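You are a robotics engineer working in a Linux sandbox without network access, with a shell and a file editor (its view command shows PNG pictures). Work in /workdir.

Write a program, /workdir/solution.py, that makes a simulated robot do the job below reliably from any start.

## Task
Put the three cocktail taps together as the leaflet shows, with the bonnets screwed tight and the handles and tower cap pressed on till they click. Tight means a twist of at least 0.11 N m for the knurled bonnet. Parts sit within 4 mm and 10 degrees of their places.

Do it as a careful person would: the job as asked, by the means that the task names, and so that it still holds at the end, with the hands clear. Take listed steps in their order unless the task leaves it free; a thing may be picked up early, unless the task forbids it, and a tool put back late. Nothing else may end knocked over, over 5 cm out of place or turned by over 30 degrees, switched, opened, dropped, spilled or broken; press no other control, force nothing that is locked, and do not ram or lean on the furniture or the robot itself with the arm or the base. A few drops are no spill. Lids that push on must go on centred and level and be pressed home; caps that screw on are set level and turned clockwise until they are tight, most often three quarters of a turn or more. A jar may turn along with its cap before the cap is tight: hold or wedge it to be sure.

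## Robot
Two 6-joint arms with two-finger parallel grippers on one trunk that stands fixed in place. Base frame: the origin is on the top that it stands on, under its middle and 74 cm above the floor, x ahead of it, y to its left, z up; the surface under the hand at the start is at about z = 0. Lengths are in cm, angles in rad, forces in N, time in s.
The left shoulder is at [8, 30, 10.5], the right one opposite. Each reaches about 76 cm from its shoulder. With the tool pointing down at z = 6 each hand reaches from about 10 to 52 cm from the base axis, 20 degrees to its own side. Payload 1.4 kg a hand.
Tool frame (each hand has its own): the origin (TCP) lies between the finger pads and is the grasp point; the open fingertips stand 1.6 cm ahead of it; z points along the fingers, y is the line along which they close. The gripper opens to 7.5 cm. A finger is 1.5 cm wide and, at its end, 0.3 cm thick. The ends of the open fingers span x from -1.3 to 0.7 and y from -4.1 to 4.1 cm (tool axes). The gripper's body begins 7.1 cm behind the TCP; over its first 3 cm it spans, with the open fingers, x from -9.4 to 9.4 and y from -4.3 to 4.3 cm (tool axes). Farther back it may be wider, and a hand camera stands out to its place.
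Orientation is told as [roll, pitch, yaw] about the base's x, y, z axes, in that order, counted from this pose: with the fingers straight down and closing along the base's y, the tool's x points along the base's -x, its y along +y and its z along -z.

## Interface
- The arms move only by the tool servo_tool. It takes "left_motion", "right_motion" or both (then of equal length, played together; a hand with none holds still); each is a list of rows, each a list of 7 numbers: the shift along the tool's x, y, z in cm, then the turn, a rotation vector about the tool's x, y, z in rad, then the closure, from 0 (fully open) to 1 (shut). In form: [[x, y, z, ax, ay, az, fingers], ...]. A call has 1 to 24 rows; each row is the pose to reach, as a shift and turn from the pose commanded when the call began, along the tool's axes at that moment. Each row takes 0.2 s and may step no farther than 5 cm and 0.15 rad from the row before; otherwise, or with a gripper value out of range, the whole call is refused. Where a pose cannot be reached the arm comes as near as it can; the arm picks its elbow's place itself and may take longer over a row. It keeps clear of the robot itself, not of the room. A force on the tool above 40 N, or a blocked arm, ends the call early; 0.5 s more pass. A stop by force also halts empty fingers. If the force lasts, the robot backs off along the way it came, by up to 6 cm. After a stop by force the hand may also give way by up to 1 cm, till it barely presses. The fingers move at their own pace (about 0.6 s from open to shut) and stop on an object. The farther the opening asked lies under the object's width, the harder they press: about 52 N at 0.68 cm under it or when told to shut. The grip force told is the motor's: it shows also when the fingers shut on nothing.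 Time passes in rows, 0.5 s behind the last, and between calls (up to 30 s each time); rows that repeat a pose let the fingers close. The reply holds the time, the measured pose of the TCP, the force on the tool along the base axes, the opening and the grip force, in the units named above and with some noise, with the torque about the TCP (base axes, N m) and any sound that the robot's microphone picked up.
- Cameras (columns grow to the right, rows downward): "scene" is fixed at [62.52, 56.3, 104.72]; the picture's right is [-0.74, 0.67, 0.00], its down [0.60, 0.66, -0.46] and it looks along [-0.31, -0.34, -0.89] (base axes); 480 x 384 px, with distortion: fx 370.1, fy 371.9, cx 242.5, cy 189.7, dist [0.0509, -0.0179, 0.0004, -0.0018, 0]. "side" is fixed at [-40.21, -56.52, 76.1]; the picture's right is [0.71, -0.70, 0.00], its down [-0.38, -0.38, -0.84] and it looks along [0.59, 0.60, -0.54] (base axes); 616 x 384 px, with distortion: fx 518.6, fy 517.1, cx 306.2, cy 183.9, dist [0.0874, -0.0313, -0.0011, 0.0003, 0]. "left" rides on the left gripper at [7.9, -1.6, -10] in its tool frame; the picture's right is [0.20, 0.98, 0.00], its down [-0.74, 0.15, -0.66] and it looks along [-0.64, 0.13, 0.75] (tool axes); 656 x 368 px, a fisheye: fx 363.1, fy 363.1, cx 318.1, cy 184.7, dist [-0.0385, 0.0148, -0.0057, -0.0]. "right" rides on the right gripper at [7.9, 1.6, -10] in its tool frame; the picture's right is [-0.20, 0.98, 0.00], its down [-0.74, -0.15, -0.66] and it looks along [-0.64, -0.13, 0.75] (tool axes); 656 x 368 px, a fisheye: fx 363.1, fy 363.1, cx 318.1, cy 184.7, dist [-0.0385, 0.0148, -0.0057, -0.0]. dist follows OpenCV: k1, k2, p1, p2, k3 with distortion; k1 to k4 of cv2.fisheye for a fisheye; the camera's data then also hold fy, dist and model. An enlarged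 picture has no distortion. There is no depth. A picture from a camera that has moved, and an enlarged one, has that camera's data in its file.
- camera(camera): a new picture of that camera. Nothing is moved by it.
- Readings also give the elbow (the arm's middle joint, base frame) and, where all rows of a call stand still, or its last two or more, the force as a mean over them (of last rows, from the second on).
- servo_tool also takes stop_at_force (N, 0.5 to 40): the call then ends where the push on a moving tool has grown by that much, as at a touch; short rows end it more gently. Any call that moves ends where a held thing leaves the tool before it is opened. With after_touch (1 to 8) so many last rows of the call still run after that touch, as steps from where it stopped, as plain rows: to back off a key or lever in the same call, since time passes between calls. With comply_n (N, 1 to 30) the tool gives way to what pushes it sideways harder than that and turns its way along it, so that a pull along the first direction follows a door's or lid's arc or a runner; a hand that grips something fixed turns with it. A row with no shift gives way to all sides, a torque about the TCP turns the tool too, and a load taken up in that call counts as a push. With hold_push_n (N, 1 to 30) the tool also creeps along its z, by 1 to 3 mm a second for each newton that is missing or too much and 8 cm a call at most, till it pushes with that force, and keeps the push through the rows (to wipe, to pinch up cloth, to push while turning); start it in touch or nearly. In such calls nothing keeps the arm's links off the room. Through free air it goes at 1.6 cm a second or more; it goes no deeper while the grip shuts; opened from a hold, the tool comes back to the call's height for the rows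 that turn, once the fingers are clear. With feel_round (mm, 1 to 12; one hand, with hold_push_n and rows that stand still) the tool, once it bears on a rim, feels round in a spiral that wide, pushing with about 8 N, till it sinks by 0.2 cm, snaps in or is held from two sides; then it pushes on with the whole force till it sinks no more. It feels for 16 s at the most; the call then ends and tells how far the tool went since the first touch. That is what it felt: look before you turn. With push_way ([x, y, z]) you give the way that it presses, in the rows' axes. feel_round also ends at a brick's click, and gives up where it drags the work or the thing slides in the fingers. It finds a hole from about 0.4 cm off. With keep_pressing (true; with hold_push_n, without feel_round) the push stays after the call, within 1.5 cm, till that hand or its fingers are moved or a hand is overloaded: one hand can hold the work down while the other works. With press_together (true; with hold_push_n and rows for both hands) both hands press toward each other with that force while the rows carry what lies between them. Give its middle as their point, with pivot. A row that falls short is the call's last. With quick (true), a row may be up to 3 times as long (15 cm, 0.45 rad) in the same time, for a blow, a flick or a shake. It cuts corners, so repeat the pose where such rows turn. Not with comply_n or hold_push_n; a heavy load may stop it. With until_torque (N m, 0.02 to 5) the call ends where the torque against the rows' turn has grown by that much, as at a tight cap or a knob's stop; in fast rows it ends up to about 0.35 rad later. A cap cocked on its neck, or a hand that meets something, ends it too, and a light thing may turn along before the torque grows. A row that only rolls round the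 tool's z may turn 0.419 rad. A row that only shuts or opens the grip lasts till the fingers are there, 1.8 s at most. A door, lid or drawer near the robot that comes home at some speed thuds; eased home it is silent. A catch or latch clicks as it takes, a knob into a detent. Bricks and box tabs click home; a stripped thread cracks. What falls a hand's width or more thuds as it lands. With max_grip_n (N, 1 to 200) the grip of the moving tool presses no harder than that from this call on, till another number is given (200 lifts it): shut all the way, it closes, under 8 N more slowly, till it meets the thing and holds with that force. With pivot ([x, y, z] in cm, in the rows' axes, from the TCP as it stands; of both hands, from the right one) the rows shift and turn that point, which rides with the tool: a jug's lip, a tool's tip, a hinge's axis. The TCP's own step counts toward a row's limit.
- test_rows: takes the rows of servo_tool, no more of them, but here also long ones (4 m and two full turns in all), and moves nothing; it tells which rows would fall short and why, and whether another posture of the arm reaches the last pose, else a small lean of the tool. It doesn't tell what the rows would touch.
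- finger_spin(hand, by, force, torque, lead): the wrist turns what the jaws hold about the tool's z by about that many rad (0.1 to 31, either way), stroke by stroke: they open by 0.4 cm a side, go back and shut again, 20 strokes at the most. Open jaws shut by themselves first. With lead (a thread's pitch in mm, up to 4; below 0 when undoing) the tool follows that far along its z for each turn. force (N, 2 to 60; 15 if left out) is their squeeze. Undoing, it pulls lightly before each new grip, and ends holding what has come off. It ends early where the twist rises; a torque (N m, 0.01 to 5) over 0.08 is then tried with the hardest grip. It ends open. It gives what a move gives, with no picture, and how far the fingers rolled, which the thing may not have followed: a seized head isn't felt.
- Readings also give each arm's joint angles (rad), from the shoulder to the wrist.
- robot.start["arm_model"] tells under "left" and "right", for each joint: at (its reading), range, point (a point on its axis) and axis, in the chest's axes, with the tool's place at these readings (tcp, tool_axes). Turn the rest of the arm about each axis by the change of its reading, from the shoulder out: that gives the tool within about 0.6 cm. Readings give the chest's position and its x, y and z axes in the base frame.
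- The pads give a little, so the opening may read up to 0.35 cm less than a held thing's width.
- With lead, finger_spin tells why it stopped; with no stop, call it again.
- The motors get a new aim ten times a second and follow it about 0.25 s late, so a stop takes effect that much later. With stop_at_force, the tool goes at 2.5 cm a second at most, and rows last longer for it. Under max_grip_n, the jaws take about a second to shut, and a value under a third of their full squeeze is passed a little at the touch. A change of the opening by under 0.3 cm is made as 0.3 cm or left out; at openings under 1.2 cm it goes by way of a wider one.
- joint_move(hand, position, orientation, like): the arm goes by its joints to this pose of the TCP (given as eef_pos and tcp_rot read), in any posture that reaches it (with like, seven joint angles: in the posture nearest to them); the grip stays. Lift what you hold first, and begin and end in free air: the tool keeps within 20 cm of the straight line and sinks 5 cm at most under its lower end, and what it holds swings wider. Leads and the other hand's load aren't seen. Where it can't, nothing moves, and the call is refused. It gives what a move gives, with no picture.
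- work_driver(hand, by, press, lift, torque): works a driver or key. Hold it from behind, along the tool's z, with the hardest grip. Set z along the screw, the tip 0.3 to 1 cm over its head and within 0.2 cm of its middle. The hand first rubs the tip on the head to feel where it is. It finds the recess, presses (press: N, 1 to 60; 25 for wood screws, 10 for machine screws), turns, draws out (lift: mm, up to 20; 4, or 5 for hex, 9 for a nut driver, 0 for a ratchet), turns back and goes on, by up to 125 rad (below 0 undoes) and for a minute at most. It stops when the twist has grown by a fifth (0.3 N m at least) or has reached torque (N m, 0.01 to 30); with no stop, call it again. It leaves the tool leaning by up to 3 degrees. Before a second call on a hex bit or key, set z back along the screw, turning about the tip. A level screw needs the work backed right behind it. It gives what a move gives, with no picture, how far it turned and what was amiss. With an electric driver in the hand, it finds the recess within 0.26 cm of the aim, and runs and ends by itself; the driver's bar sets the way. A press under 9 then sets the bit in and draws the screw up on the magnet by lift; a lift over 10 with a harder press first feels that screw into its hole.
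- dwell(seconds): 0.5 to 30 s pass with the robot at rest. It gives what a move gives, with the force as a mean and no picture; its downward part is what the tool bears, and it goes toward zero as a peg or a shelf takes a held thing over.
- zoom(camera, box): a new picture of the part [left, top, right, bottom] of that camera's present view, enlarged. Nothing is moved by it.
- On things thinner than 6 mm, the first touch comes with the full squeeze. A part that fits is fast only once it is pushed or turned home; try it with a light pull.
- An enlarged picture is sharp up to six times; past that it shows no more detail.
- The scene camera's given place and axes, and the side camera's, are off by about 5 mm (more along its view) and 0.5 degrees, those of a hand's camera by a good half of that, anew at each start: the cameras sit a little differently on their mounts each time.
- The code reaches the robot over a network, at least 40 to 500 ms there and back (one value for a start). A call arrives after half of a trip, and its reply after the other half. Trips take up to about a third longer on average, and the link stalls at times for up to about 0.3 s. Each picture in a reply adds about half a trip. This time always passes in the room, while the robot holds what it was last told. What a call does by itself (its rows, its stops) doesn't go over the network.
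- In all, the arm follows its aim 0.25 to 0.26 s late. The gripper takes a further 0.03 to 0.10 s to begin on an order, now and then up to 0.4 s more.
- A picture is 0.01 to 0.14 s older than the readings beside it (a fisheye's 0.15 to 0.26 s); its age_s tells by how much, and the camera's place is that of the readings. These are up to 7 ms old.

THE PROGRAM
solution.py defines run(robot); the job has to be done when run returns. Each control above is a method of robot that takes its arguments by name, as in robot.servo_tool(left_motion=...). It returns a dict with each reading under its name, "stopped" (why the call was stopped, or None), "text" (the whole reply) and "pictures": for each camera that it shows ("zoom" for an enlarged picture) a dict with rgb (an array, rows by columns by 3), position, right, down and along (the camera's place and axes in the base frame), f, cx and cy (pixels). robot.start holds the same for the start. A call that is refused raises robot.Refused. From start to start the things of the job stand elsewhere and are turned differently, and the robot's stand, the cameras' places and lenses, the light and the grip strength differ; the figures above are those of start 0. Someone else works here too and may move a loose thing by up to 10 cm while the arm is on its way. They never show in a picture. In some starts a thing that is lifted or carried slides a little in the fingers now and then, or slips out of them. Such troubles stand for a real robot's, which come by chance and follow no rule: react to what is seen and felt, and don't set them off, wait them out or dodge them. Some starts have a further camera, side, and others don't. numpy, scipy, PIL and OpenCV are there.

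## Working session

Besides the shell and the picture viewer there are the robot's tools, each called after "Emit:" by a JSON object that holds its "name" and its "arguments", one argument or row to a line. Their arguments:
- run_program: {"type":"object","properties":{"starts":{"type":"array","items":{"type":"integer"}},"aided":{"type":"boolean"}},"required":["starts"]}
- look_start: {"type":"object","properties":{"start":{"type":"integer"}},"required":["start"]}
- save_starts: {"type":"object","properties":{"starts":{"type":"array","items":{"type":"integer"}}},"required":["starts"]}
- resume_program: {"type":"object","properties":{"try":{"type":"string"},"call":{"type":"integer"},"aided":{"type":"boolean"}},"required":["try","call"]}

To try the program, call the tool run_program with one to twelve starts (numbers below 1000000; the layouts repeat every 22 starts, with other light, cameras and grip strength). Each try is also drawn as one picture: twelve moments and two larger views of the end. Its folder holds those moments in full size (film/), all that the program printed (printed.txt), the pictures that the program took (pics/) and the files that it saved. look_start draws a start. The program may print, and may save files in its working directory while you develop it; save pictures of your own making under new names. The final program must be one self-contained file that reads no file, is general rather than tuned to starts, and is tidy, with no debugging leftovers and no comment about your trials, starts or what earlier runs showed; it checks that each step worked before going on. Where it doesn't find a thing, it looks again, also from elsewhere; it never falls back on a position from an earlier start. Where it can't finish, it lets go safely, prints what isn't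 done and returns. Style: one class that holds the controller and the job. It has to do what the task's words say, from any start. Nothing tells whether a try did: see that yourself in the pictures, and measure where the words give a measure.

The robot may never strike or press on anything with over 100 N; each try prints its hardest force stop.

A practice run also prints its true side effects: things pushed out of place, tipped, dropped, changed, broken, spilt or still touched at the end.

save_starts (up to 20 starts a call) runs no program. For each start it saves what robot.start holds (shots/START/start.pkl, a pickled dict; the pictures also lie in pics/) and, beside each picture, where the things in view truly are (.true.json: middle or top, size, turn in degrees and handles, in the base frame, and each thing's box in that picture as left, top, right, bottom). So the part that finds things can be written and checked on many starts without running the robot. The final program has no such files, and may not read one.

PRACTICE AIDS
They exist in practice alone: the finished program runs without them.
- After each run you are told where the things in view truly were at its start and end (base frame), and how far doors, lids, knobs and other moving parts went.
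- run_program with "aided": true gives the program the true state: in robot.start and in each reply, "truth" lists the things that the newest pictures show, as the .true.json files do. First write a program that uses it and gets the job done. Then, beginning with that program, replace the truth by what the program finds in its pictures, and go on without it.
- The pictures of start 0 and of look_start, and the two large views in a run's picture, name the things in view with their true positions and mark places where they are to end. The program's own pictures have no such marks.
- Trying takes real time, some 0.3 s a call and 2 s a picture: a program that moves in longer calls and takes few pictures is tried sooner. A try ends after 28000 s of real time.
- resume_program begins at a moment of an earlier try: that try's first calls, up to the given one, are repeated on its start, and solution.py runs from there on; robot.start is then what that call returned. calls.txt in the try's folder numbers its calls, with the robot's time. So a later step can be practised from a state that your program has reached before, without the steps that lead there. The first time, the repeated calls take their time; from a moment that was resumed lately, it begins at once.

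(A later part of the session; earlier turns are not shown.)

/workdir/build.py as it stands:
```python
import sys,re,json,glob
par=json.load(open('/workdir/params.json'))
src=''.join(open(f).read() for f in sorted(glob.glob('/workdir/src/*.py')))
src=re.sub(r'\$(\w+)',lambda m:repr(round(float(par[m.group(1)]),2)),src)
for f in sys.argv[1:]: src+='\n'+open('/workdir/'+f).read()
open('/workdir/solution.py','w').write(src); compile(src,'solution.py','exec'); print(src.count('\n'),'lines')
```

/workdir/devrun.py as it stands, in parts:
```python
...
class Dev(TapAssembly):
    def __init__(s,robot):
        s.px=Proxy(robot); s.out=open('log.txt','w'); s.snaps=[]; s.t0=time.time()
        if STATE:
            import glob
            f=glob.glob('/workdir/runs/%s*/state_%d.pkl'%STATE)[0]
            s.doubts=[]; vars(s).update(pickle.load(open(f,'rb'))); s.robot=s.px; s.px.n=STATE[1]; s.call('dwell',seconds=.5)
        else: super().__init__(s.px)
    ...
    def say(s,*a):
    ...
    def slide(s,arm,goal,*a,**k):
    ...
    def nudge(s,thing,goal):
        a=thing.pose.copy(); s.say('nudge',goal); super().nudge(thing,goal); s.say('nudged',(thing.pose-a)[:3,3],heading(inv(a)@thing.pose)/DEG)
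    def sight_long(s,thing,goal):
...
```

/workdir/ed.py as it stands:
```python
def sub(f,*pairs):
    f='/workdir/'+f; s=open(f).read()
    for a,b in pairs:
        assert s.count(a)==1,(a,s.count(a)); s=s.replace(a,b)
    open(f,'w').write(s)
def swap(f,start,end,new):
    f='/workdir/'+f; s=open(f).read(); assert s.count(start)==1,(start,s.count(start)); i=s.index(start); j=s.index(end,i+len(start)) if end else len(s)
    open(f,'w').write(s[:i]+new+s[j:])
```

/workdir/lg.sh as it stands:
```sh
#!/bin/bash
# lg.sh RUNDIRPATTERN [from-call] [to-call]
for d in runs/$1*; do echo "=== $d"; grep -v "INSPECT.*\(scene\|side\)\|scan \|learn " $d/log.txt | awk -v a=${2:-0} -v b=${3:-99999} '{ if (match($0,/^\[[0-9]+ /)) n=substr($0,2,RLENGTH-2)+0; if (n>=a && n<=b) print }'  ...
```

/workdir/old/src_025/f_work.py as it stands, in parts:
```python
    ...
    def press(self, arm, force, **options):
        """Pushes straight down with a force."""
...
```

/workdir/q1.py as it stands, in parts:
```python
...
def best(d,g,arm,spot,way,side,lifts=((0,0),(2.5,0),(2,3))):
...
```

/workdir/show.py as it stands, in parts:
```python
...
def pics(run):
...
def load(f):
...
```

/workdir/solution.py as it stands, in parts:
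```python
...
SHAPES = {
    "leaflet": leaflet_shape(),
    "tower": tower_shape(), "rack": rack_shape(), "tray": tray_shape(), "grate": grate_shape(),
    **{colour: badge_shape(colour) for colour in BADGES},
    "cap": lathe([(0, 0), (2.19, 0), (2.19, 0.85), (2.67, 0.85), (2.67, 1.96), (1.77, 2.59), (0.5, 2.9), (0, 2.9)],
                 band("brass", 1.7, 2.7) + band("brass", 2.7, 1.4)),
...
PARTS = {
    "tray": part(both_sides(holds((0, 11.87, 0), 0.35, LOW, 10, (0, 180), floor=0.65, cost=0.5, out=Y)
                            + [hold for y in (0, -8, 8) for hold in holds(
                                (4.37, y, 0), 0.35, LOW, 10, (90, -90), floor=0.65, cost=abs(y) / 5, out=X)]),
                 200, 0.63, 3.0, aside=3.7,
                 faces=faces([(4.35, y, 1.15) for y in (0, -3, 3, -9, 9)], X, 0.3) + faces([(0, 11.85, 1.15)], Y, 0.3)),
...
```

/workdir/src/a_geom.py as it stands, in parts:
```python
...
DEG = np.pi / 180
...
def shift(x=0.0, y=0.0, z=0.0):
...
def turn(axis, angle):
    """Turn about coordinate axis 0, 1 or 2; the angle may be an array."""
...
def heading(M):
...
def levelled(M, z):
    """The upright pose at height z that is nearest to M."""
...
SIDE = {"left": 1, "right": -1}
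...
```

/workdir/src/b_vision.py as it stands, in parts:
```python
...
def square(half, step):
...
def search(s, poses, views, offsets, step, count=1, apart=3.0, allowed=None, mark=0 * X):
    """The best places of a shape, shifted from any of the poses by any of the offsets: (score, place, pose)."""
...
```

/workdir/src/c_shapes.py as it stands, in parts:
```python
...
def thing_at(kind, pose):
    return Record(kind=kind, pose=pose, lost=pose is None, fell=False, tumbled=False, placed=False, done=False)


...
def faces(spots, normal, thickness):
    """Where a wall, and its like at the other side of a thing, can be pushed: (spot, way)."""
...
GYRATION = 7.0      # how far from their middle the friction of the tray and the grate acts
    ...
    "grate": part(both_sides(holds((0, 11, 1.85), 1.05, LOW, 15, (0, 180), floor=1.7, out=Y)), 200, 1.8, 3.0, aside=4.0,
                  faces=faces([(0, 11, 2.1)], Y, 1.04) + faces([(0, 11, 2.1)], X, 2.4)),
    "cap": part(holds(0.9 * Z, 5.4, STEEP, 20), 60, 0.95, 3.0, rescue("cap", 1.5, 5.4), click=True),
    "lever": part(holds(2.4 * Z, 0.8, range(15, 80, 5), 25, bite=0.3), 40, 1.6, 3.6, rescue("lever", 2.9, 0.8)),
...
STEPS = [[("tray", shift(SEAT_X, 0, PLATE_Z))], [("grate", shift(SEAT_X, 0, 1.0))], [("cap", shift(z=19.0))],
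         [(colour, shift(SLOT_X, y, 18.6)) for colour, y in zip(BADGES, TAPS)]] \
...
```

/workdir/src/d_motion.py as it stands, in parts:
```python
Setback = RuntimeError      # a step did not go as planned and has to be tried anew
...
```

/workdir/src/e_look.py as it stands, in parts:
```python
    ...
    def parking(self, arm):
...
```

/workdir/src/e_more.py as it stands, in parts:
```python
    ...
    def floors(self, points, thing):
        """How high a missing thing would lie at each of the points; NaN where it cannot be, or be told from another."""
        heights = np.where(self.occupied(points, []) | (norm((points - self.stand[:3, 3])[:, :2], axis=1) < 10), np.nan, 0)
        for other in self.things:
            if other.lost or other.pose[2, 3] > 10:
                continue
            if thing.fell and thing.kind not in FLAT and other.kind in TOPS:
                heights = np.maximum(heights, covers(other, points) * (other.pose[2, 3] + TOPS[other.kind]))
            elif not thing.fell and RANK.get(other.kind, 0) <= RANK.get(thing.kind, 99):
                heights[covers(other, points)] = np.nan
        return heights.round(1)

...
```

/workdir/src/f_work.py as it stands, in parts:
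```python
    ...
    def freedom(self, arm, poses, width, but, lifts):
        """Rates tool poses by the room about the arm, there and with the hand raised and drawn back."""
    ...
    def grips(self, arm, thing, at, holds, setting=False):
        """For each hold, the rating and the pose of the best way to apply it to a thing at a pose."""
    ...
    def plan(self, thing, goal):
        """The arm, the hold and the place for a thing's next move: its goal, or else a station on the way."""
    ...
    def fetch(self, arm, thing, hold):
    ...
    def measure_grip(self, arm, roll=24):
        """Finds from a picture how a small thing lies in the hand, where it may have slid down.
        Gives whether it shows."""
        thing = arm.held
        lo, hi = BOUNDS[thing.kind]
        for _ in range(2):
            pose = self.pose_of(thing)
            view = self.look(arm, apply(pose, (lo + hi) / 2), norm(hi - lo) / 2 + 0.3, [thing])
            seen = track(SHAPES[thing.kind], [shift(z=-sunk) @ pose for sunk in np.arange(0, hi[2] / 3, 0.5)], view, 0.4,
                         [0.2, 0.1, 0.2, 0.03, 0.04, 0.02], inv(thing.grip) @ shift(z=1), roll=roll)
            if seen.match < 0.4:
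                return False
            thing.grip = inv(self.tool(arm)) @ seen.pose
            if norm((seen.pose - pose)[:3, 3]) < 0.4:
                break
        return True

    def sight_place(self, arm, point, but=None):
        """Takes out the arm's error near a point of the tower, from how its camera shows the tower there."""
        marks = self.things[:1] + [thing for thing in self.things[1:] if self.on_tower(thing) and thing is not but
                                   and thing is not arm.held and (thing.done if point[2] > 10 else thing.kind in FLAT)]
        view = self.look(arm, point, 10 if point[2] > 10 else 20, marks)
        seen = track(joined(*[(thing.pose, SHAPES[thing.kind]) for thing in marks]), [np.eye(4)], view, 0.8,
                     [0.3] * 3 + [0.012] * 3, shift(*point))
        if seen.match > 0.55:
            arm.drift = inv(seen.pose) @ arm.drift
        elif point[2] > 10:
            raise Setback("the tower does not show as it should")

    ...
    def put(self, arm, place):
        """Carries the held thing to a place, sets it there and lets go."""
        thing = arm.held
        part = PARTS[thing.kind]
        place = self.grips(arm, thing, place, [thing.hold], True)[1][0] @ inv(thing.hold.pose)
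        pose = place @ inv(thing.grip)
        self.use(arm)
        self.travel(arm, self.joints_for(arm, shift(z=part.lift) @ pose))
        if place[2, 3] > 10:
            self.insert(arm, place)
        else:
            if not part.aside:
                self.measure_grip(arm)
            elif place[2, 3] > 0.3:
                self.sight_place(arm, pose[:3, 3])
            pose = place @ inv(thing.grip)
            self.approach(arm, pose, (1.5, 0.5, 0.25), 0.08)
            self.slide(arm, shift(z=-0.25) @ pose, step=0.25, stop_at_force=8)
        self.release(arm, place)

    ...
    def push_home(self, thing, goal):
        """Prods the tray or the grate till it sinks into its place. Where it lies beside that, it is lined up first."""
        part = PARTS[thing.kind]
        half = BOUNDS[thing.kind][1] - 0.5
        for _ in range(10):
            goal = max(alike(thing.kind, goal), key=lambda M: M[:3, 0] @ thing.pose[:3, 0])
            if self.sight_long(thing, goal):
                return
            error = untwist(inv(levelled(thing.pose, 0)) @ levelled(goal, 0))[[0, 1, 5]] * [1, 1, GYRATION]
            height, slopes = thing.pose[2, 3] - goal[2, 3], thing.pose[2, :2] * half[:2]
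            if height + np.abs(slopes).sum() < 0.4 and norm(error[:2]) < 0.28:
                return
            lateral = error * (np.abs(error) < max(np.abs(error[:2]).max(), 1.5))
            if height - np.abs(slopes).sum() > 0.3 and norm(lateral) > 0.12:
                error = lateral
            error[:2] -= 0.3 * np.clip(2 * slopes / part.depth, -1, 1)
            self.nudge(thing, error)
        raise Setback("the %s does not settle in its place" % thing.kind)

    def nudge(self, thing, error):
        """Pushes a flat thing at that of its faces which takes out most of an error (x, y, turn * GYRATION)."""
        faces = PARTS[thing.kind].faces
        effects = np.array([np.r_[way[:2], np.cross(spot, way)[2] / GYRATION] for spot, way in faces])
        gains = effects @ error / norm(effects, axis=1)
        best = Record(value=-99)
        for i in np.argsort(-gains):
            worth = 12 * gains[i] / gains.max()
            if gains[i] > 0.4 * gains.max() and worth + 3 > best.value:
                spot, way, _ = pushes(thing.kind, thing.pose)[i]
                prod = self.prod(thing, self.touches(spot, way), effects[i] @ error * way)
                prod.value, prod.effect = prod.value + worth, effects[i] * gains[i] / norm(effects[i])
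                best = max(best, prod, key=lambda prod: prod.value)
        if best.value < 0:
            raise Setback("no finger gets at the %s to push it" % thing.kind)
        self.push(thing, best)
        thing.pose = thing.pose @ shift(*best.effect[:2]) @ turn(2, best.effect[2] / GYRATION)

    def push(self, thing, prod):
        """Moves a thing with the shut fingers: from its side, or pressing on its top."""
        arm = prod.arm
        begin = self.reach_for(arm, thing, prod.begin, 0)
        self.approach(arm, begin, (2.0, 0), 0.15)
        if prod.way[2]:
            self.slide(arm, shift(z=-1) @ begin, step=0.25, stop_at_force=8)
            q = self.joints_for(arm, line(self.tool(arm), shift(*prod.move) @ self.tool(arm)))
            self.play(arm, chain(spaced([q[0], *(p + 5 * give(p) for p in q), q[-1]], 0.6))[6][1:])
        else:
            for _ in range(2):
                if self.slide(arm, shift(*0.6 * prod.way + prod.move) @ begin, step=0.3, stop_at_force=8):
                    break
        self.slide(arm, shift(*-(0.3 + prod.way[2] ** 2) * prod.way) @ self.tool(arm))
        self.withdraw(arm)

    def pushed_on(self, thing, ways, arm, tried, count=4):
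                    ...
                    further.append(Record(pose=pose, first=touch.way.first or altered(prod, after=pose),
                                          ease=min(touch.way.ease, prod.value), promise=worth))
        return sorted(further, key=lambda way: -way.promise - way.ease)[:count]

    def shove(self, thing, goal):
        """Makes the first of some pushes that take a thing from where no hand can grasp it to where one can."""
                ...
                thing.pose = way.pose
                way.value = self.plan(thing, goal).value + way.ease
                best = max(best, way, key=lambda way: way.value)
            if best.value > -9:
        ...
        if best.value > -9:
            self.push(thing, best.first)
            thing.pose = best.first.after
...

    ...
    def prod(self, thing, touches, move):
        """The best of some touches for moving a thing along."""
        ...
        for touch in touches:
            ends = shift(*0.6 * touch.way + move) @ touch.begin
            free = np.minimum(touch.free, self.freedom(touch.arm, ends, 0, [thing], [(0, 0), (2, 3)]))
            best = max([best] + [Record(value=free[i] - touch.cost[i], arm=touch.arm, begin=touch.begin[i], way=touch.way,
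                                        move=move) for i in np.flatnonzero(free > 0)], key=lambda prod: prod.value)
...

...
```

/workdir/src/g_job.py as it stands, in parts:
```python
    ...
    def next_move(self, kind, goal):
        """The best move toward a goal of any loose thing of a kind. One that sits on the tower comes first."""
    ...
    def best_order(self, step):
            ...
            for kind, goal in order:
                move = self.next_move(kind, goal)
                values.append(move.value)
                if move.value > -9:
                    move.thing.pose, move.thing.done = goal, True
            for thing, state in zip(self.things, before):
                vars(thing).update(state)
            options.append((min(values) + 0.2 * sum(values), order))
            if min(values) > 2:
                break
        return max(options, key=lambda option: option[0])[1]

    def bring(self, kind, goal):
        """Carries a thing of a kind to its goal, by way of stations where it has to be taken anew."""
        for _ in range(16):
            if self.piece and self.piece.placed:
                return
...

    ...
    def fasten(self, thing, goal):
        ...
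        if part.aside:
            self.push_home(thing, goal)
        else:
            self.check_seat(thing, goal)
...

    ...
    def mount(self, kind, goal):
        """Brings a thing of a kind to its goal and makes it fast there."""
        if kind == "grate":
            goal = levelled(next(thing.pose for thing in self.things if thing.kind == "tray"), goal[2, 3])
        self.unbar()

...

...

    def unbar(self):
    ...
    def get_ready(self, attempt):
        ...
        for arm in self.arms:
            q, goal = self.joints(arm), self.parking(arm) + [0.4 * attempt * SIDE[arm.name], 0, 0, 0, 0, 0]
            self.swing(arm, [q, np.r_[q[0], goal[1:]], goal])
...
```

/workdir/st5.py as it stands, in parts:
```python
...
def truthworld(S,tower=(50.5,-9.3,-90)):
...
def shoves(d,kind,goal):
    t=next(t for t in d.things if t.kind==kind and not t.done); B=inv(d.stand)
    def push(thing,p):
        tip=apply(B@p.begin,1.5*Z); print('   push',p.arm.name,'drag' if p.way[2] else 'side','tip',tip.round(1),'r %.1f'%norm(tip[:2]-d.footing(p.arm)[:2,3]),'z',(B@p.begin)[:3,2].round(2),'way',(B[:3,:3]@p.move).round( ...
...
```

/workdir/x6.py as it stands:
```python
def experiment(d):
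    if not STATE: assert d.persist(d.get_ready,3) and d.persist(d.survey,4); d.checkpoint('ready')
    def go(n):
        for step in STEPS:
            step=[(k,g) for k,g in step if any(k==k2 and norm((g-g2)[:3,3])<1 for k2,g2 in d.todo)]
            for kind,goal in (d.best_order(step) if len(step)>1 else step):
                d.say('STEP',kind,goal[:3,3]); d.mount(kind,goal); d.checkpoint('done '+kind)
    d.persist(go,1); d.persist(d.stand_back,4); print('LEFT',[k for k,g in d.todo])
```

```bash
cd /workdir && cp -r src old/src_043 && cat > e1.py <<'E'
from ed import *
sub('src/c_shapes.py',('''faces=faces([(0, 11, 2.1)], Y, 1.04) + faces([(0, 11, 2.1)], X, 2.4)),''',
'''faces=faces([(0, 11, 2.1)], Y, 1.04) + faces([(0, 11, 2.1)], X, 2.4)
                  + faces([(0, 1, 0.75), (0, 10, 0.75)], X, 8.1)),'''))
sub('src/f_work.py',
('''                     [0.3] * 3 + [0.012] * 3, shift(*point))''','''                     [0.3] * 3 + [0.012 if point[2] > 10 else 0.005] * 3, shift(*point))'''),
('''            if not part.aside:
                self.measure_grip(arm)
            elif place[2, 3] > 0.3:
''','''            if thing.kind != "tray":
                self.measure_grip(arm)
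            if part.aside and place[2, 3] > 0.3:
'''),
('''"""Finds from a picture how a small thing lies in the hand, where it may have slid down.''','''"""Finds from a picture how a thing lies in the hand, where it may have slid down.'''),
('''            lateral = error * (np.abs(error) < max(np.abs(error[:2]).max(), 1.5))
            if height - np.abs(slopes).sum() > 0.3 and norm(lateral) > 0.12:
                error = lateral
            error[:2] -= 0.3 * np.clip(2 * slopes / part.depth, -1, 1)
            self.nudge(thing, error)
''','''            lateral = error * (np.abs(error) < max(np.abs(error[:2]).max(), 1.5))
            errors = [lateral] * int(height - np.abs(slopes).sum() > 0.3 and norm(lateral) > 0.12) + [error]
            downhill = np.r_[-0.3 * np.clip(2 * slopes / part.depth, -1, 1), 0]
            if not any(self.nudge(thing, error + downhill) for error in errors):
                break
        thing.placed = False
'''),
('''that of its faces which takes out most of an error (x, y, turn * GYRATION)."""''','''that of its faces which takes out most of an error (x, y, turn * GYRATION).
        Gives whether a finger got at one."""'''),
('''        if best.value < 0:
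            raise Setback("no finger gets at the %s to push it" % thing.kind)
        self.push(thing, best)
        thing.pose = thing.pose @ shift(*best.effect[:2]) @ turn(2, best.effect[2] / GYRATION)
''','''        if best.value > 0:
            self.push(thing, best, 8)
            thing.pose = thing.pose @ shift(*best.effect[:2]) @ turn(2, best.effect[2] / GYRATION)
        return best.value > 0
'''),
('''    def push(self, thing, prod):
        """Moves a thing with the shut fingers: from its side, or pressing on its top."""''','''    def push(self, thing, prod, force):
        """Moves a thing with the shut fingers: from its side, with some force at most, or pressing on its top."""'''),
('''            self.slide(arm, shift(z=-1) @ begin, step=0.25, stop_at_force=8)
''','''            self.slide(arm, shift(z=-1) @ begin, step=0.25, stop_at_force=force)
'''),
('''@ begin, step=0.3, stop_at_force=8):
                    break
        self.slide(arm, shift(*-(''','''@ begin, step=0.3, stop_at_force=force):
                    break
        self.slide(arm, shift(*-('''),
('''            self.push(thing, best.first)''','''            self.push(thing, best.first, 20)'''),
('''            ends = shift(*0.6 * touch.way + move) @ touch.begin
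            free = np.minimum(touch.free, self.freedom(touch.arm, ends, 0, [thing], [(0, 0), (2, 3)]))
''','''            free = touch.free.copy()
            for part in np.linspace(move, 0 * move, 1 + int(norm(move) / 2.5 + 0.9)):
                poses = shift(*0.6 * touch.way + part) @ touch.begin[free > 0]
                free[free > 0] = np.minimum(free[free > 0], self.freedom(touch.arm, poses, 0, [thing], [(0, 0), (2, 3)]))
'''),
('''                                          ease=min(touch.way.ease, prod.value), promise=worth))''','''                                          ease=min(touch.way.ease, prod.value + touch.press[2]), promise=worth))'''),
('''                way.value = self.plan(thing, goal).value + way.ease
''','''                way.value = self.plan(thing, goal).value + 2 * way.ease + self.random.random()
'''))
sub('src/g_job.py',('''        for _ in range(16):
            if self.piece and self.piece.placed:''','''        for _ in range(16):
            if self.piece and self.piece.placed:'''),
('''                move = self.next_move(kind, goal)
                self.piece = move.thing
                if move.value < -9:
                    if any(arm.barred for arm in self.arms):
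                        self.unbar()
                    elif self.piece:
                        self.shove(self.piece, goal)
                    continue
                self.piece.move = move
                self.fetch(move.arm, move.thing, move.hold)
''','''                move = self.next_move(kind, self.place_for(kind, goal))
                self.piece = move.thing
                if move.value < -9:
                    if any(arm.barred for arm in self.arms):
                        self.unbar()
                    elif self.piece:
                        self.piece.shoved = True
                        self.shove(self.piece, goal)
                    continue
                if kind == "grate" and self.piece.shoved:       # the hand has passed close by the tray
                    self.piece.shoved = False
                    self.push_home(self.one("tray"), STEPS[0][0][1])
                    continue
                self.piece.move = move
                self.fetch(move.arm, move.thing, move.hold)
'''),
('''    def bring(self, kind, goal):''','''    def one(self, kind):
        return next(thing for thing in self.things if thing.kind == kind)

    def place_for(self, kind, goal):
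        """The grate's place goes by where the tray has settled."""
        return levelled(self.one("tray").pose, goal[2, 3]) if kind == "grate" else goal

    def bring(self, kind, goal):'''),
('''            self.push_home(thing, goal)
''','''            self.push_home(thing, self.place_for(thing.kind, goal))
'''),
('''        if kind == "grate":
            goal = levelled(next(thing.pose for thing in self.things if thing.kind == "tray"), goal[2, 3])
''',''))
sub('src/c_shapes.py',('''lost=pose is None, fell=False, tumbled=False, placed=False, done=False)''','''lost=pose is None, fell=False, tumbled=False, shoved=False, placed=False,
                  done=False)'''))
sub('devrun.py',('''super().nudge(thing,goal); s.say('nudged',(thing.pose-a)[:3,3],heading(inv(a)@thing.pose)/DEG)''','''r=super().nudge(thing,goal); s.say('nudged',r,(thing.pose-a)[:3,3],heading(inv(a)@thing.pose)/DEG); return r'''),
('''s.robot=s.px; s.px.n=STATE[1];''','''[vars(t).setdefault('shoved',False) for t in s.things]; s.robot=s.px; s.px.n=STATE[1];'''))
sub('st5.py',('def push(thing,p):','def push(thing,p,f):'))
E
python3 e1.py; export OMP_NUM_THREADS=1; (timeout 550 python3 st5.py 9 2 > a.txt 2>&1 &) ; timeout 550 python3 st5.py 16 2 > b.txt 2>&1; while pgrep -f st5.py >/dev/null; do sleep 5; done; cat a.txt; echo; cat b.txt
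```

```text
   push left side tip [69.6 14.9  1.6] r 65.3 z [ 0.66 -0.05 -0.75] way [-0.3  9.   0. ] v 1.9 q [-0.21  1.07  0.47  0.85 -0.09 -0.82] -> [75.9 17.2] -25 15
   push left side tip [67.  21.1  1.6] r 61.6 z [ 0.62 -0.17 -0.77] way [-5.4  2.6  0. ] v 2.0 q [-0.13  0.94  0.69  0.79  0.09  0.1 ] -> [70.5 19.8] -25 7
tra:l40x(0.1)
   push right side tip [68.9 -8.   2.7] r 66.7 z [ 0.54  0.71 -0.45] way [-0.9  2.9  0. ] v -0.3 q [ 0.16  1.1   0.6   0.45 -0.66  0.13] -> [78.2 -2. ] 6 202
   push left drag tip [68.1  0.1  2.6] r 68.9 z [ 0.63 -0.53 -0.57] way [2.4 5.5 0. ] v 0.3 q [-0.33  1.14  0.47  0.56  0.31 -0.65] -> [79.1 -0.3] -16 149
   push left drag tip [70.6  5.8  2.5] r 69.0 z [ 0.73 -0.49 -0.47] way [-2.8 11.7  0. ] v 1.0 q [-0.23  1.04  0.8   0.22  0.32 -1.  ] -> [73.2  8.3] -40 101
   push left drag tip [67.7 17.1  2.5] r 63.0 z [ 0.62 -0.17 -0.77] way [-8.9  1.5  0. ] v 3.3 q [-0.2   1.03  0.48  0.91  0.04  0.05] -> [67.1 12.4] -19 27
   push left drag tip [58.8 18.6  2.5] r 54.0 z [ 0.62 -0.17 -0.77] way [-11.8  -2.2   0. ] v 3.4 q [-0.2   0.59  1.26  0.57  0.04  0.05] -> [57.1 14.5] 6 10
gra:l40(1.9)

   push left side tip [70.1 11.   1.6] r 66.9 z [ 0.49 -0.56 -0.66] way [-3.9  8.1  0. ] v 1.4 q [-0.23  1.02  0.67  0.68  0.45  1.54] -> [73.7 16.8] -1 9
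tra:l40x(0.2)
   push left drag tip [70.5  0.4  2.6] r 71.0 z [ 0.67 -0.54 -0.5 ] way [2.5 8.7 0. ] v 0.1 q [-0.31  1.21  0.4   0.48  0.32 -0.72] -> [77.6 -0.4] -45 80
   push left drag tip [73.1  9.3  2.5] r 70.2 z [ 0.67 -0.55 -0.49] way [-8.5  8.5  0. ] v 1.5 q [-0.13  1.24  0.4   0.48  0.48 -1.07] -> [70.6  9.1] -36 30
   push left drag tip [64.5 17.3  2.5] r 59.8 z [ 0.56 -0.32 -0.77] way [-11.9   1.2   0. ] v 3.4 q [-0.16  0.86  0.78  0.81  0.23  0.28] -> [61.7 13.8] -10 13
gra:l30(1.3)
```

```bash
cd /workdir && grep -v -e ' scan ' runs/043_start60/log.txt | head -120 | cut -c1-170 | awk 'NR<=110' | grep -v "no match 0\.[0-4]" | head -70
```

```text
[6 6s] INSPECT leaflet scene sure match 0.86 paint 0.89 share 1.0 own 0.13 n 160 at [14.81 37.47  0.07] -2.84 tilt 0.61
[7 6s] INSPECT stocked rack scene sure match 0.82 paint 0.94 share 1.0 own 0.58 n 492 at [  1.31 -25.85   0.12] -1.12 tilt 0.44
[8 6s] INSPECT grate scene sure match 0.83 paint 0.95 share 0.81 own 0.55 n 632 at [-3.53 28.86 -0.11] 163.74 tilt 0.4
[9 6s] INSPECT tray scene sure match 0.79 paint 0.0 share 1.0 own 0.54 n 249 at [-22.33  28.42  -0.26] 26.01 tilt 0.41
[11 6s] INSPECT bush scene sure match 0.84 paint 1.0 share 1.0 own 0.69 n 65 at [-18.79 -15.71   0.02] -0.0 tilt 0.08
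[12 6s] INSPECT bonnet scene sure match 0.64 paint 1.0 share 1.0 own 0.56 n 90 at [-26.83 -10.8   -0.03] 0.0 tilt 0.06
[13 6s] INSPECT bonnet scene sure match 0.64 paint 1.0 share 1.0 own 0.56 n 94 at [-27.72 -23.02  -0.01] -0.0 tilt 0.09
[17 6s] INSPECT bush side sure match 0.8 paint 1.0 share 1.0 own 0.71 n 82 at [-24.49 -27.54   0.06] 0.0 tilt 0.12
[20 6s] INSPECT cap scene sure match 0.85 paint 0.92 share 0.56 own 0.51 n 51 at [ 8.29 18.72  0.05] -0.0 tilt 0.07
[23 6s] INSPECT bonnet scene sure match 0.57 paint 0.89 share 0.89 own 0.12 n 66 at [-3.9  16.68  0.06] -0.0 tilt 0.06
[28 6s] INSPECT bush scene sure match 0.83 paint 1.0 share 1.0 own 0.65 n 73 at [-13.06 -39.81   0.05] -0.0 tilt 0.09
[31 34s] learn left 0.82 [ 0.31 -0.89  0.77  1.23 -1.33 -0.71]
[33 40s] learn left 0.79 [ 0.44 -0.12 -0.1  -0.02 -0.2   0.36]
[36 49s] learn left 0.83 [-0.06  0.03 -0.18 -0.21  0.02 -0.14]
[38 55s] learn left 0.8 [ 0.05 -0.04  0.16  0.09  0.21  0.07]
[42 64s] learn right 0.72 [-0.87 -1.66 -0.69 -0.7  -0.03  2.8 ]
[44 70s] learn right 0.78 [ 0.75  0.59 -0.52 -1.33 -0.93 -1.17]
[47 79s] learn right 0.79 [ 0.05  0.07 -0.26  0.08  0.01 -0.12]
[49 86s] learn right 0.78 [-0.15  0.15  0.02  0.01 -0.29 -0.23]
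[51 91s] INSPECT grate right sure match 0.83 paint 0.88 share 0.97 own 0.46 n 1177 at [-4.13 28.63 -0.24] 163.92 tilt 0.08
[54 102s] INSPECT tray left sure match 0.85 paint 0.0 share 0.96 own 0.71 n 309 at [-22.65  28.43   0.01] 25.96 tilt 0.6
[57 113s] INSPECT cap right sure match 0.82 paint 0.83 share 1.0 own 0.67 n 240 at [ 7.87 18.52  0.04] -0.0 tilt 0.43
[61 126s] INSPECT bonnet left sure match 0.64 paint 0.36 share 1.0 own 0.64 n 262 at [-27.14 -10.63   0.22] 0.0 tilt 0.22
[63 130s] INSPECT bush left sure match 0.78 paint 1.0 share 1.0 own 0.77 n 216 at [-19.02 -15.54   0.23] -0.0 tilt 0.25
[65 134s] INSPECT bonnet left sure match 0.65 paint 1.0 share 1.0 own 0.65 n 226 at [-28.01 -22.83   0.19] -0.0 tilt 0.79
[69 146s] INSPECT stocked rack right sure match 0.82 paint 0.69 share 0.94 own 0.49 n 602 at [  1.14 -25.64   0.15] -0.79 tilt 0.26
[73 158s] INSPECT bush left sure match 0.73 paint 1.0 share 1.0 own 0.73 n 216 at [-24.89 -27.64   0.3 ] 0.0 tilt 0.11
[75 162s] INSPECT bush left sure match 0.79 paint 1.0 share 1.0 own 0.78 n 210 at [-13.14 -39.81   0.38] -0.0 tilt 0.51
[84 179s] INSPECT bonnet right no match 0.74 paint 0.0 share 0.12 own 0.22 n 42 at [ 17.4  -15.31   0.  ] -0.0 tilt 0.5
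[173 360s] INSPECT bonnet left no match 0.52 paint 0.14 share 0.21 own 0.39 n 73 at [ -5.18 -41.67  -0.19] -0.01 tilt 1.26
[183 374s] checkpoint ready 350
[183 374s] STEP tray [-12.1   0.    0.6]
[183 374s] SHOVE tray [-22.65  28.43   0.  ]
[183 374s]   prod left [-20.93  20.31   1.65] z [ 0.34  0.67 -0.66]
[186 387s] INSPECT tray left sure match 0.77 paint 0.0 share 0.93 own 0.68 n 190 at [-22.52  28.26  -0.02] 26.2 tilt 0.37
[191 397s] approach off mm [-0.6  0.2  3. ] deg [ 0.1 -0.1 -0.1] F [-3.5, 0.5, 0.0] T [-0.02, -0.01, 0.01] w 0.0 40.5
[192 398s]    > {'stop_at_force': 8} ['stopped in row 2 (left hand): FORCE']
[194 402s] shoved [-26.17  23.46   0.  ] -1.38 19 true [78.7, 13.3, 1.1] [0.0, 2.2] -154.0 0
[194 402s] FIND tray
[197 406s] SCAN 197 left tray 3
[198 406s] INSPECT tray left sure match 0.76 paint 0.0 share 0.84 own 0.65 n 217 at [-22.73  28.71  -0.34] 26.42 tilt 1.03
[200 415s] INSPECT tray left sure match 0.86 paint 0.0 share 1.0 own 0.57 n 363 at [-22.98  28.49   0.08] 26.61 tilt 1.15
[200 415s] FOUND tray 12 [79.6  13.52  1.26] tilt 1.15 true [78.7, 13.3, 1.1] [0.0, 2.2] -154.0 0
[200 415s] SHOVE tray [-22.98  28.49   0.08]
[200 415s]   prod left [-21.13  20.37   1.72] z [ 0.34  0.67 -0.66]
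[203 426s] INSPECT tray left sure match 0.76 paint 0.0 share 0.94 own 0.5 n 197 at [-22.41  28.19  -0.02] 26.22 tilt 0.48
[206 433s] approach off mm [ 0.  -0.6 -2.7] deg [-0.4 -0.1  0.1] F [-2.1, 0.2, -0.7] T [0.02, -0.02, -0.06] w 0.0 43.7
[207 434s]    > {'stop_at_force': 8} ['stopped in row 2 (left hand): FORCE']
[209 438s] shoved [-26.44  23.49   0.08] -0.73 18 true [78.7, 13.3, 1.1] [0.0, 2.2] -154.0 0
[209 438s] FIND tray
[212 443s] SCAN 212 left tray 3
[213 443s] INSPECT tray left sure match 0.78 paint 0.0 share 0.99 own 0.6 n 336 at [-22.82  28.8   -0.36] 26.94 tilt 1.12
[215 451s] INSPECT tray left sure match 0.86 paint 0.0 share 1.0 own 0.53 n 345 at [-22.52  28.47  -0.1 ] 26.37 tilt 0.75
[215 451s] FOUND tray 13 [79.58 13.06  1.08] tilt 0.75 true [78.7, 13.3, 1.1] [0.0, 2.2] -154.0 0
[215 451s] SHOVE tray [-22.52  28.47  -0.1 ]
```

```bash
cd /workdir && python3 show.py r043_start60 c3 w520 1 2 171-173; ls runs/043_start60; python3 - <<'E'
import json,glob
for S in (9,16):
  for f in glob.glob('/workdir/shots/%d/pics/*.true.json'%S):
    T=json.load(open(f)); T=T if isinstance(T,list) else T.get('things',T)
    print(S,f[-22:],[(t['name'][-6:],t['centre']) for t in T if 'bonnet' in t['name'] or 'bush' in t['name']])
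E
```

```text
calls.txt
film
film.png
log.pkl
log.txt
pics
printed.txt
solution.py
state_183.pkl
state_265.pkl
state_397.pkl
state_400.pkl
state_403.pkl
state_406.pkl
state_409.pkl
state_412.pkl
state_415.pkl
state_418.pkl
state_421.pkl
state_424.pkl
state_427.pkl
state_430.pkl
9 ics/000_side.true.json [('n bush', [45.8, 19.6, 0.5]), ('n bush', [19.5, 6.8, 0.5]), ('n bush', [26.5, -1.7, 0.5]), ('bonnet', [21.7, -1.9, 1.1]), ('bonnet', [23.0, 15.6, 1.1])]
9 cs/000_scene.true.json [('n bush', [45.8, 19.6, 0.5]), ('n bush', [19.5, 6.8, 0.5]), ('n bush', [26.5, -1.7, 0.5]), ('bonnet', [21.7, -1.9, 1.1]), ('bonnet', [23.0, 15.6, 1.1])]
9 cs/000_right.true.json [('n bush', [45.8, 19.6, 0.5]), ('n bush', [19.5, 6.8, 0.5]), ('n bush', [26.5, -1.7, 0.5]), ('bonnet', [21.7, -1.9, 1.1]), ('bonnet', [23.0, 15.6, 1.1])]
9 ics/000_left.true.json [('n bush', [45.8, 19.6, 0.5]), ('n bush', [19.5, 6.8, 0.5]), ('n bush', [26.5, -1.7, 0.5]), ('bonnet', [21.7, -1.9, 1.1]), ('bonnet', [23.0, 15.6, 1.1])]
16 ics/000_side.true.json [('n bush', [34.9, 9.5, 0.5]), ('n bush', [23.0, 15.2, 0.5]), ('n bush', [10.9, 3.7, 0.5]), ('bonnet', [39.7, 17.6, 1.1]), ('bonnet', [27.5, 18.4, 1.1])]
16 cs/000_scene.true.json [('n bush', [34.9, 9.5, 0.5]), ('n bush', [23.0, 15.2, 0.5]), ('n bush', [10.9, 3.7, 0.5]), ('bonnet', [39.7, 17.6, 1.1]), ('bonnet', [27.5, 18.4, 1.1])]
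16 cs/000_right.true.json [('n bush', [34.9, 9.5, 0.5]), ('n bush', [23.0, 15.2, 0.5]), ('n bush', [10.9, 3.7, 0.5]), ('bonnet', [39.7, 17.6, 1.1]), ('bonnet', [27.5, 18.4, 1.1])]
16 ics/000_left.true.json [('n bush', [34.9, 9.5, 0.5]), ('n bush', [23.0, 15.2, 0.5]), ('n bush', [10.9, 3.7, 0.5]), ('bonnet', [39.7, 17.6, 1.1]), ('bonnet', [27.5, 18.4, 1.1])]Traceback (most recent call last):
  File "/workdir/show.py", line 23, in <module>
    v=load(P[n]); k=w/max(v.size); im=cv2.resize((255*(cv2.imread(P[n])/255)**.75).astype(np.uint8),None,fx=k,fy=k,interpolation=cv2.INTER_AREA if k<1 else cv2.INTER_CUBIC); t=str(n)
           ~^^^
KeyError: 1
```

View /workdir/runs/043_start60/film.png

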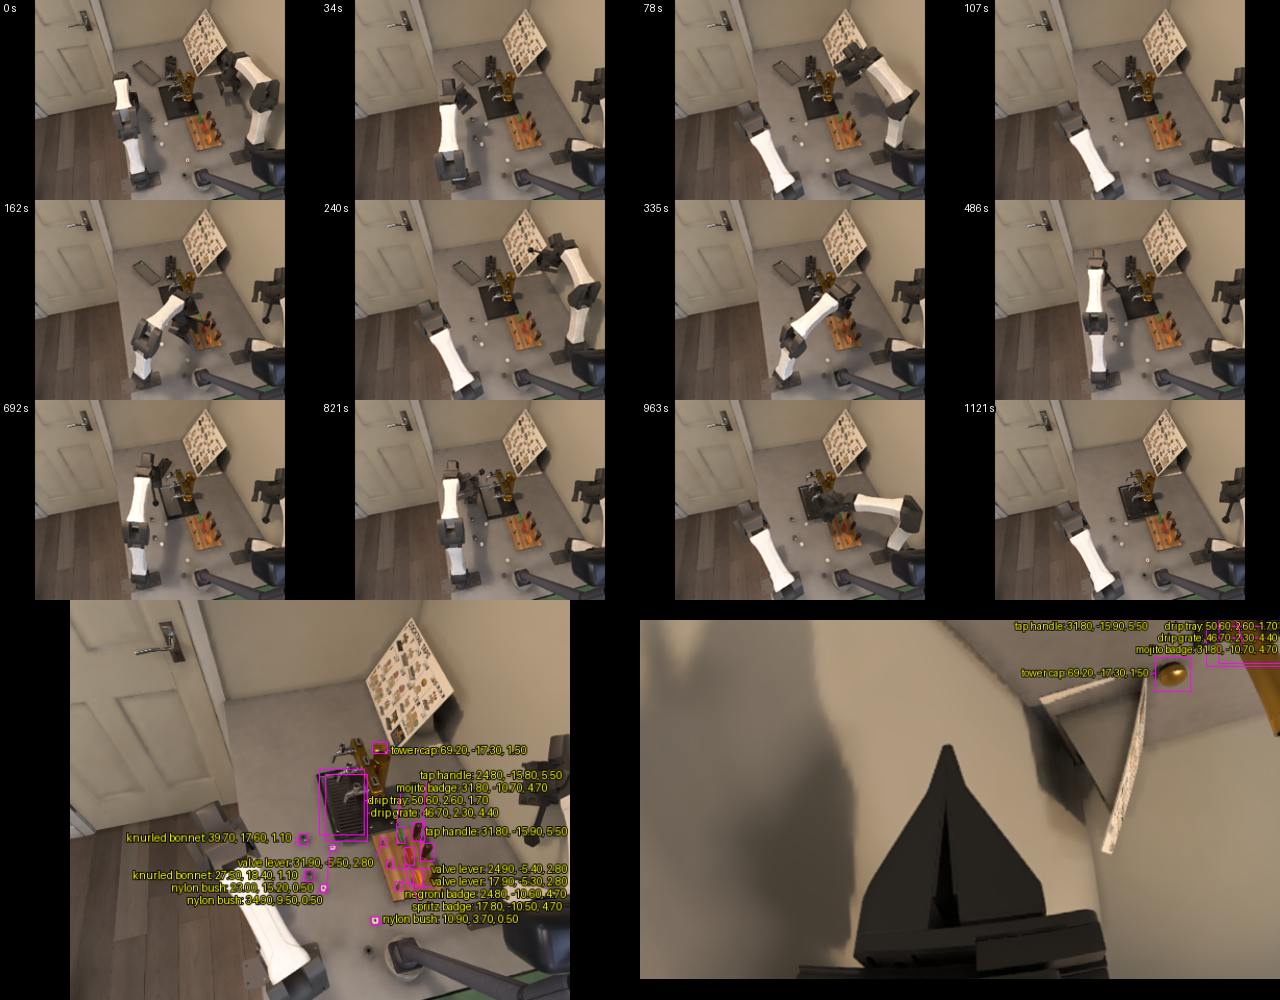

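```bash
cd /workdir && export OMP_NUM_THREADS=1; cat > t1.py <<'E'
from st5 import *
import show
L,P=show.pics('/workdir/runs/043_start60'); st=pickle.load(open('runs/043_start60/state_183.pkl','rb'))
B=inv(st['stand'])
for c,n in zip(st['cameras'],(3,4)):
    v=show.load(P[n]); v.pose=c.pose; v.screens=[]
    for sc,M,_ in search(SHAPES['bonnet'],[st['stand']@shift(5,7)],[v],square(6,.3),.3,2): print(c.name,round(sc,2),(B@M)[:2,3])
d=truthworld(16); B=inv(d.stand)
t=[t for t in d.things if t.kind=='bonnet'][-1]
for p in ((4.5,7),(4,8),(3.5,6.5),(5,6)):
    t.pose=levelled(d.stand@shift(*p),0)
    for a in d.arms: print(p,a.name,d.grips(a,t,t.pose,PARTS['bonnet'].holds)[0].round(1))
E
python3 t1.py
```

```text
scene 0.66 [11.01   3.718]
scene 0.59 [4.397 7.898]
side 0.55 [4.698 7.599]
side 0.43 [1.418 0.989]
(4.5, 7) left [-8.8  1.5  1.4 -1.9 -2.2 -2.6 -9.  -9.  -0.6  1.8  2.3  2.6  1.3 -1.1 -2.3 -4.9 -0.7 -1.2]
(4.5, 7) right [-8.8 -1.6  1.6 -1.1 -0.3 -0.8 -1.9 -2.2 -2.9 -3.7 -4.  -2.1 -2.1 -3.  -3.  -4.9 -3.  -3. ]
(4, 8) left [-8.8  1.7  1.6 -0.7 -1.2 -1.7 -7.1 -4.3 -2.   1.8  2.5  2.6  1.3 -1.1 -2.3 -4.9 -0.7 -1.2]
(4, 8) right [-8.8 -1.1  1.2  1.3  2.  -0.3 -1.7 -2.5 -3.9 -3.9 -2.  -1.5 -1.5 -2.3 -2.3 -4.9 -2.2 -2.2]
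(3.5, 6.5) left [-8.8 -0.5 -1.7 -3.2 -4.  -5.9 -9.  -9.  -4.9 -0.8  2.   2.3  1.3 -1.1 -2.3 -4.9 -0.7 -1.2]
(3.5, 6.5) right [-8.8 -2.7 -1.5 -2.5 -1.  -0.8 -2.  -3.3 -4.5 -8.8 -9.  -8.9 -4.3 -5.2 -5.2 -5.8 -5.1 -5.1]
(5, 6) left [-8.8  2.9  1.4 -2.1 -2.1 -2.8 -9.  -9.  -1.3  1.9  2.   2.6  1.3 -1.1 -2.3 -4.9 -0.7 -1.2]
(5, 6) right [-8.8 -0.5 -0.3 -1.3 -1.  -0.8 -2.1 -2.  -3.1 -3.2 -4.8 -2.3 -3.4 -3.4 -3.4 -4.9 -3.3 -3.3]
```

```bash
cd /workdir && cat > e1.py <<'E'
from ed import *
sub('src/g_job.py',('self.parking(arm) + [0.4 * attempt * SIDE[arm.name], 0, 0, 0, 0, 0]','self.parking(arm) * [1 - attempt, 1, 1, 1, 1, 1]'))
sub('src/e_more.py',('[:, :2], axis=1) < 10), np.nan, 0)','[:, :2], axis=1) < 6.5), np.nan, 0)'))
E
python3 e1.py; python3 build.py devrun.py x6.py
```

```text
2335 lines
```

Emit:
{"name": "run_program", "arguments": {
  "starts": [97,82],
  "aided": true
}}

```text
start 97: the program ran to its end; ended at 9181 s after 2948 calls; force stops 0; side effects: none; picture: runs/044_start97/film.png
truly, at the start (base frame, cm): drip tray middle [79.0, 12.0, 1.1], turned -178.0 degrees; drip grate middle [78.4, -2.8, 1.6], turned -163.0 degrees; negroni badge middle [24.2, -18.6, 4.7], turned 164.0 degrees; valve lever middle [32.3, -15.6, 2.8], turned 164.0 degrees; nylon bush middle [45.8, 19.6, 0.5], turned 176.0 degrees; spritz badge middle [17.4, -16.7, 4.7], turned 164.0 degrees; valve lever middle [25.6, -13.6, 2.8], turned 164.0 degrees; nylon bush middle [19.5, 6.8, 0.5], turned -147.0 degrees; mojito badge middle [30.9, -20.6, 4.7], turned 164.0 degrees; valve lever middle [18.9, -11.7, 2.8], turned 164.0 degrees; nylon bush middle [26.5, -1.7, 0.5], turned -144.0 degrees; tower cap middle [70.6, -17.1, 1.5], turned 176.0 degrees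; knurled bonnet middle [21.7, -1.9, 1.1], turned -154.0 degrees; tap handle middle [29.4, -25.6, 5.5], turned 164.0 degrees; knurled bonnet middle [23.0, 15.6, 1.1], turned -168.0 degrees; tap handle middle [22.7, -23.6, 5.5], turned 164.0 degrees
truly, at the end (base frame, cm): drip tray middle [50.6, 2.7, 1.7], turned 179.0 degrees; drip grate middle [50.6, 2.7, 2.6], turned 180.0 degrees; negroni badge middle [58.3, -4.5, 21.9], turned 179.0 degrees; valve lever middle [50.5, 0.7, 20.1], turned -159.0 degrees; nylon bush middle [58.3, 0.7, 19.9], turned 115.0 degrees; spritz badge middle [51.9, -4.3, 21.9], turned 3.0 degrees; valve lever middle [58.3, 0.7, 20.1], turned 178.0 degrees; nylon bush middle [42.7, 0.7, 19.9], turned -97.0 degrees; mojito badge middle [42.7, -4.3, 21.9], turned 180.0 degrees; valve lever middle [42.7, 0.7, 20.1], turned -161.0 degrees; nylon bush middle [50.5, 0.6, 19.9], turned -112.0 degrees; tower cap middle [50.5, -9.3, 20.5], turned -174.0 degrees; knurled bonnet middle [58.3, 0.7, 19.7], turned 170.0 degrees; tap handle middle [42.7, 0.7, 25.0], turned -171.0 degrees; knurled bonnet middle [50.5, 0.7, 19.7], turned -147.0 degrees; tap handle middle [50.5, 0.7, 25.0], turned -149.0 degrees
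437 the grate does not get to its place
766 the grate does not get to its place
1064 the grate does not get to its place
1381 the grate does not get to its place
1772 the orange does not go in
1838 the orange does not go in
1987 the tower does not show as it should
1987 a pose is out of the left arm's reach
2129 the fingers closed on 2.2 cm, not on 2.9 cm
2278 the bonnet was not found
2739 the bonnet does not go in
LEFT []
calls 2948 real 10957

start 82: the program ran to its end; ended at 2385 s after 1078 calls; force stops 3, the hardest at 53 N; side effects: none; picture: runs/044_start82/film.png
truly, at the start (base frame, cm): drip tray middle [78.7, 13.3, 1.1], turned -154.0 degrees; drip grate middle [79.1, -5.4, 1.6], turned 164.0 degrees; negroni badge middle [24.8, -10.6, 4.7], turned 179.0 degrees; valve lever middle [31.9, -5.5, 2.8], turned 179.0 degrees; nylon bush middle [34.9, 9.5, 0.5], turned -148.0 degrees; spritz badge middle [17.8, -10.5, 4.7], turned 179.0 degrees; valve lever middle [24.9, -5.4, 2.8], turned 179.0 degrees; nylon bush middle [23.0, 15.2, 0.5], turned -180.0 degrees; mojito badge middle [31.8, -10.7, 4.7], turned 179.0 degrees; valve lever middle [17.9, -5.3, 2.8], turned 179.0 degrees; nylon bush middle [10.9, 3.7, 0.5], turned -156.0 degrees; tower cap middle [69.2, -17.3, 1.5], turned -177.0 degrees; knurled bonnet middle [39.7, 17.6, 1.1], turned 177.0 degrees; tap handle middle [31.8, -15.9, 5.5], turned 179.0 degrees; knurled bonnet middle [27.5, 18.4, 1.1], turned 174.0 degrees; tap handle middle [24.8, -15.8, 5.5], turned 179.0 degrees
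truly, at the end (base frame, cm): drip tray middle [50.4, 2.6, 1.7], turned 180.0 degrees; drip grate middle [50.4, 2.5, 2.6], turned -180.0 degrees; negroni badge middle [58.3, -4.5, 21.9], turned 180.0 degrees; valve lever middle [58.3, 0.7, 20.1], turned -149.0 degrees; nylon bush middle [58.3, 0.7, 19.9], turned -108.0 degrees; spritz badge middle [50.5, -4.5, 21.9], turned -179.0 degrees; valve lever middle [50.5, 0.7, 20.1], turned -144.0 degrees; nylon bush middle [42.7, 0.7, 19.9], turned -150.0 degrees; mojito badge middle [42.7, -4.5, 21.9], turned 179.0 degrees; valve lever middle [42.7, 0.7, 20.1], turned -153.0 degrees; nylon bush middle [50.5, 0.7, 19.9], turned -81.0 degrees; tower cap middle [50.5, -9.3, 20.5], turned -158.0 degrees; knurled bonnet middle [58.3, 0.7, 19.7], turned 178.0 degrees; tap handle middle [42.7, 0.7, 25.0], turned -160.0 degrees; knurled bonnet middle [42.7, 0.7, 19.7], turned -174.0 degrees; tap handle middle [50.5, 0.7, 25.0], turned -139.0 degrees
968 the fingers closed on 0.0 cm, not on 2.9 cm
LEFT []
calls 1078 real 2694
```

```bash
cd /workdir; W=230 ./lg.sh 044_start82 | grep -e SETBACK -e STEP -e 'force' -e 'stopped' -e 'SHOVE' -e 'heard' -e 'hardest' | grep -v FORCE | grep -v torque | cut -c1-260
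```

```text
[85 150s] STEP tray [-12.1 0. 0.6]
[85 150s] SHOVE tray [-22.65 28.56 0. ]
[141 277s] STEP grate [-12.1 0. 1. ]
[141 277s] SHOVE grate [-4.07 28.5 0. ]
[163 369s] SHOVE grate [-9.29 28.65 -0.17]
[184 457s] SHOVE grate [-19.08 23.35 -0.01]
[203 540s] SHOVE grate [-20.36 16.34 0.13]
[220 601s] SHOVE grate [-25.9 6.42 -0.11]
[277 744s] STEP cap [0. 0. 19.]
[314 811s] > {} ['heard: snap']
[316 815s] STEP red [-4.79 7.8 18.6 ]
[364 897s] STEP orange [-4.79 0. 18.6 ]
[387 940s] STEP green [-4.79 -7.8 18.6 ]
[407 974s] STEP lever [-10.03 7.8 17.8 ]
[428 1013s] STEP bush [-10.03 7.8 19.4 ]
[472 1118s] STEP bonnet [-10.03 7.8 19.1 ]
[647 1498s] STEP handle [-10.03 7.8 20.9 ]
[678 1559s] > {} ['heard: snap']
[680 1563s] STEP lever [-10.03 0. 17.8 ]
[726 1641s] STEP lever [-10.03 -7.8 17.8 ]
[748 1679s] STEP bush [-10.03 0. 19.4 ]
[772 1723s] STEP bush [-10.03 -7.8 19.4 ]
[794 1762s] STEP bonnet [-10.03 -7.8 19.1 ]
[885 1982s] STEP bonnet [-10.03 0. 19.1 ]
[965 2176s] > {} ['stopped in row 10 (left hand): the force on the tool passed its limit at 53 N (the readings are from after the stop); the commanded pose is now the measured one']
[968 2182s] SETBACK the fingers closed on 0.0 cm, not on 2.9 cm true [58.3, 0.7, 19.7] [18.6, 20.8] 178.0 0
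[989 2227s] > {} ['stopped in row 10 (left hand): the force on the tool passed its limit at 52 N (the readings are from after the stop); the commanded pose is now the measured one']
[991 2231s] > {} ['stopped in row 7 (left hand): the force on the tool passed its limit at 44 N (the readings are from after the stop); the commanded pose is now the measured one']
[1004 2251s] STEP handle [-10.03 0. 20.9 ]
[1037 2308s] > {} ['heard: snap']
[1039 2313s] STEP handle [-10.03 -7.8 20.9 ]
[1075 2376s] > {} ['heard: snap']
```

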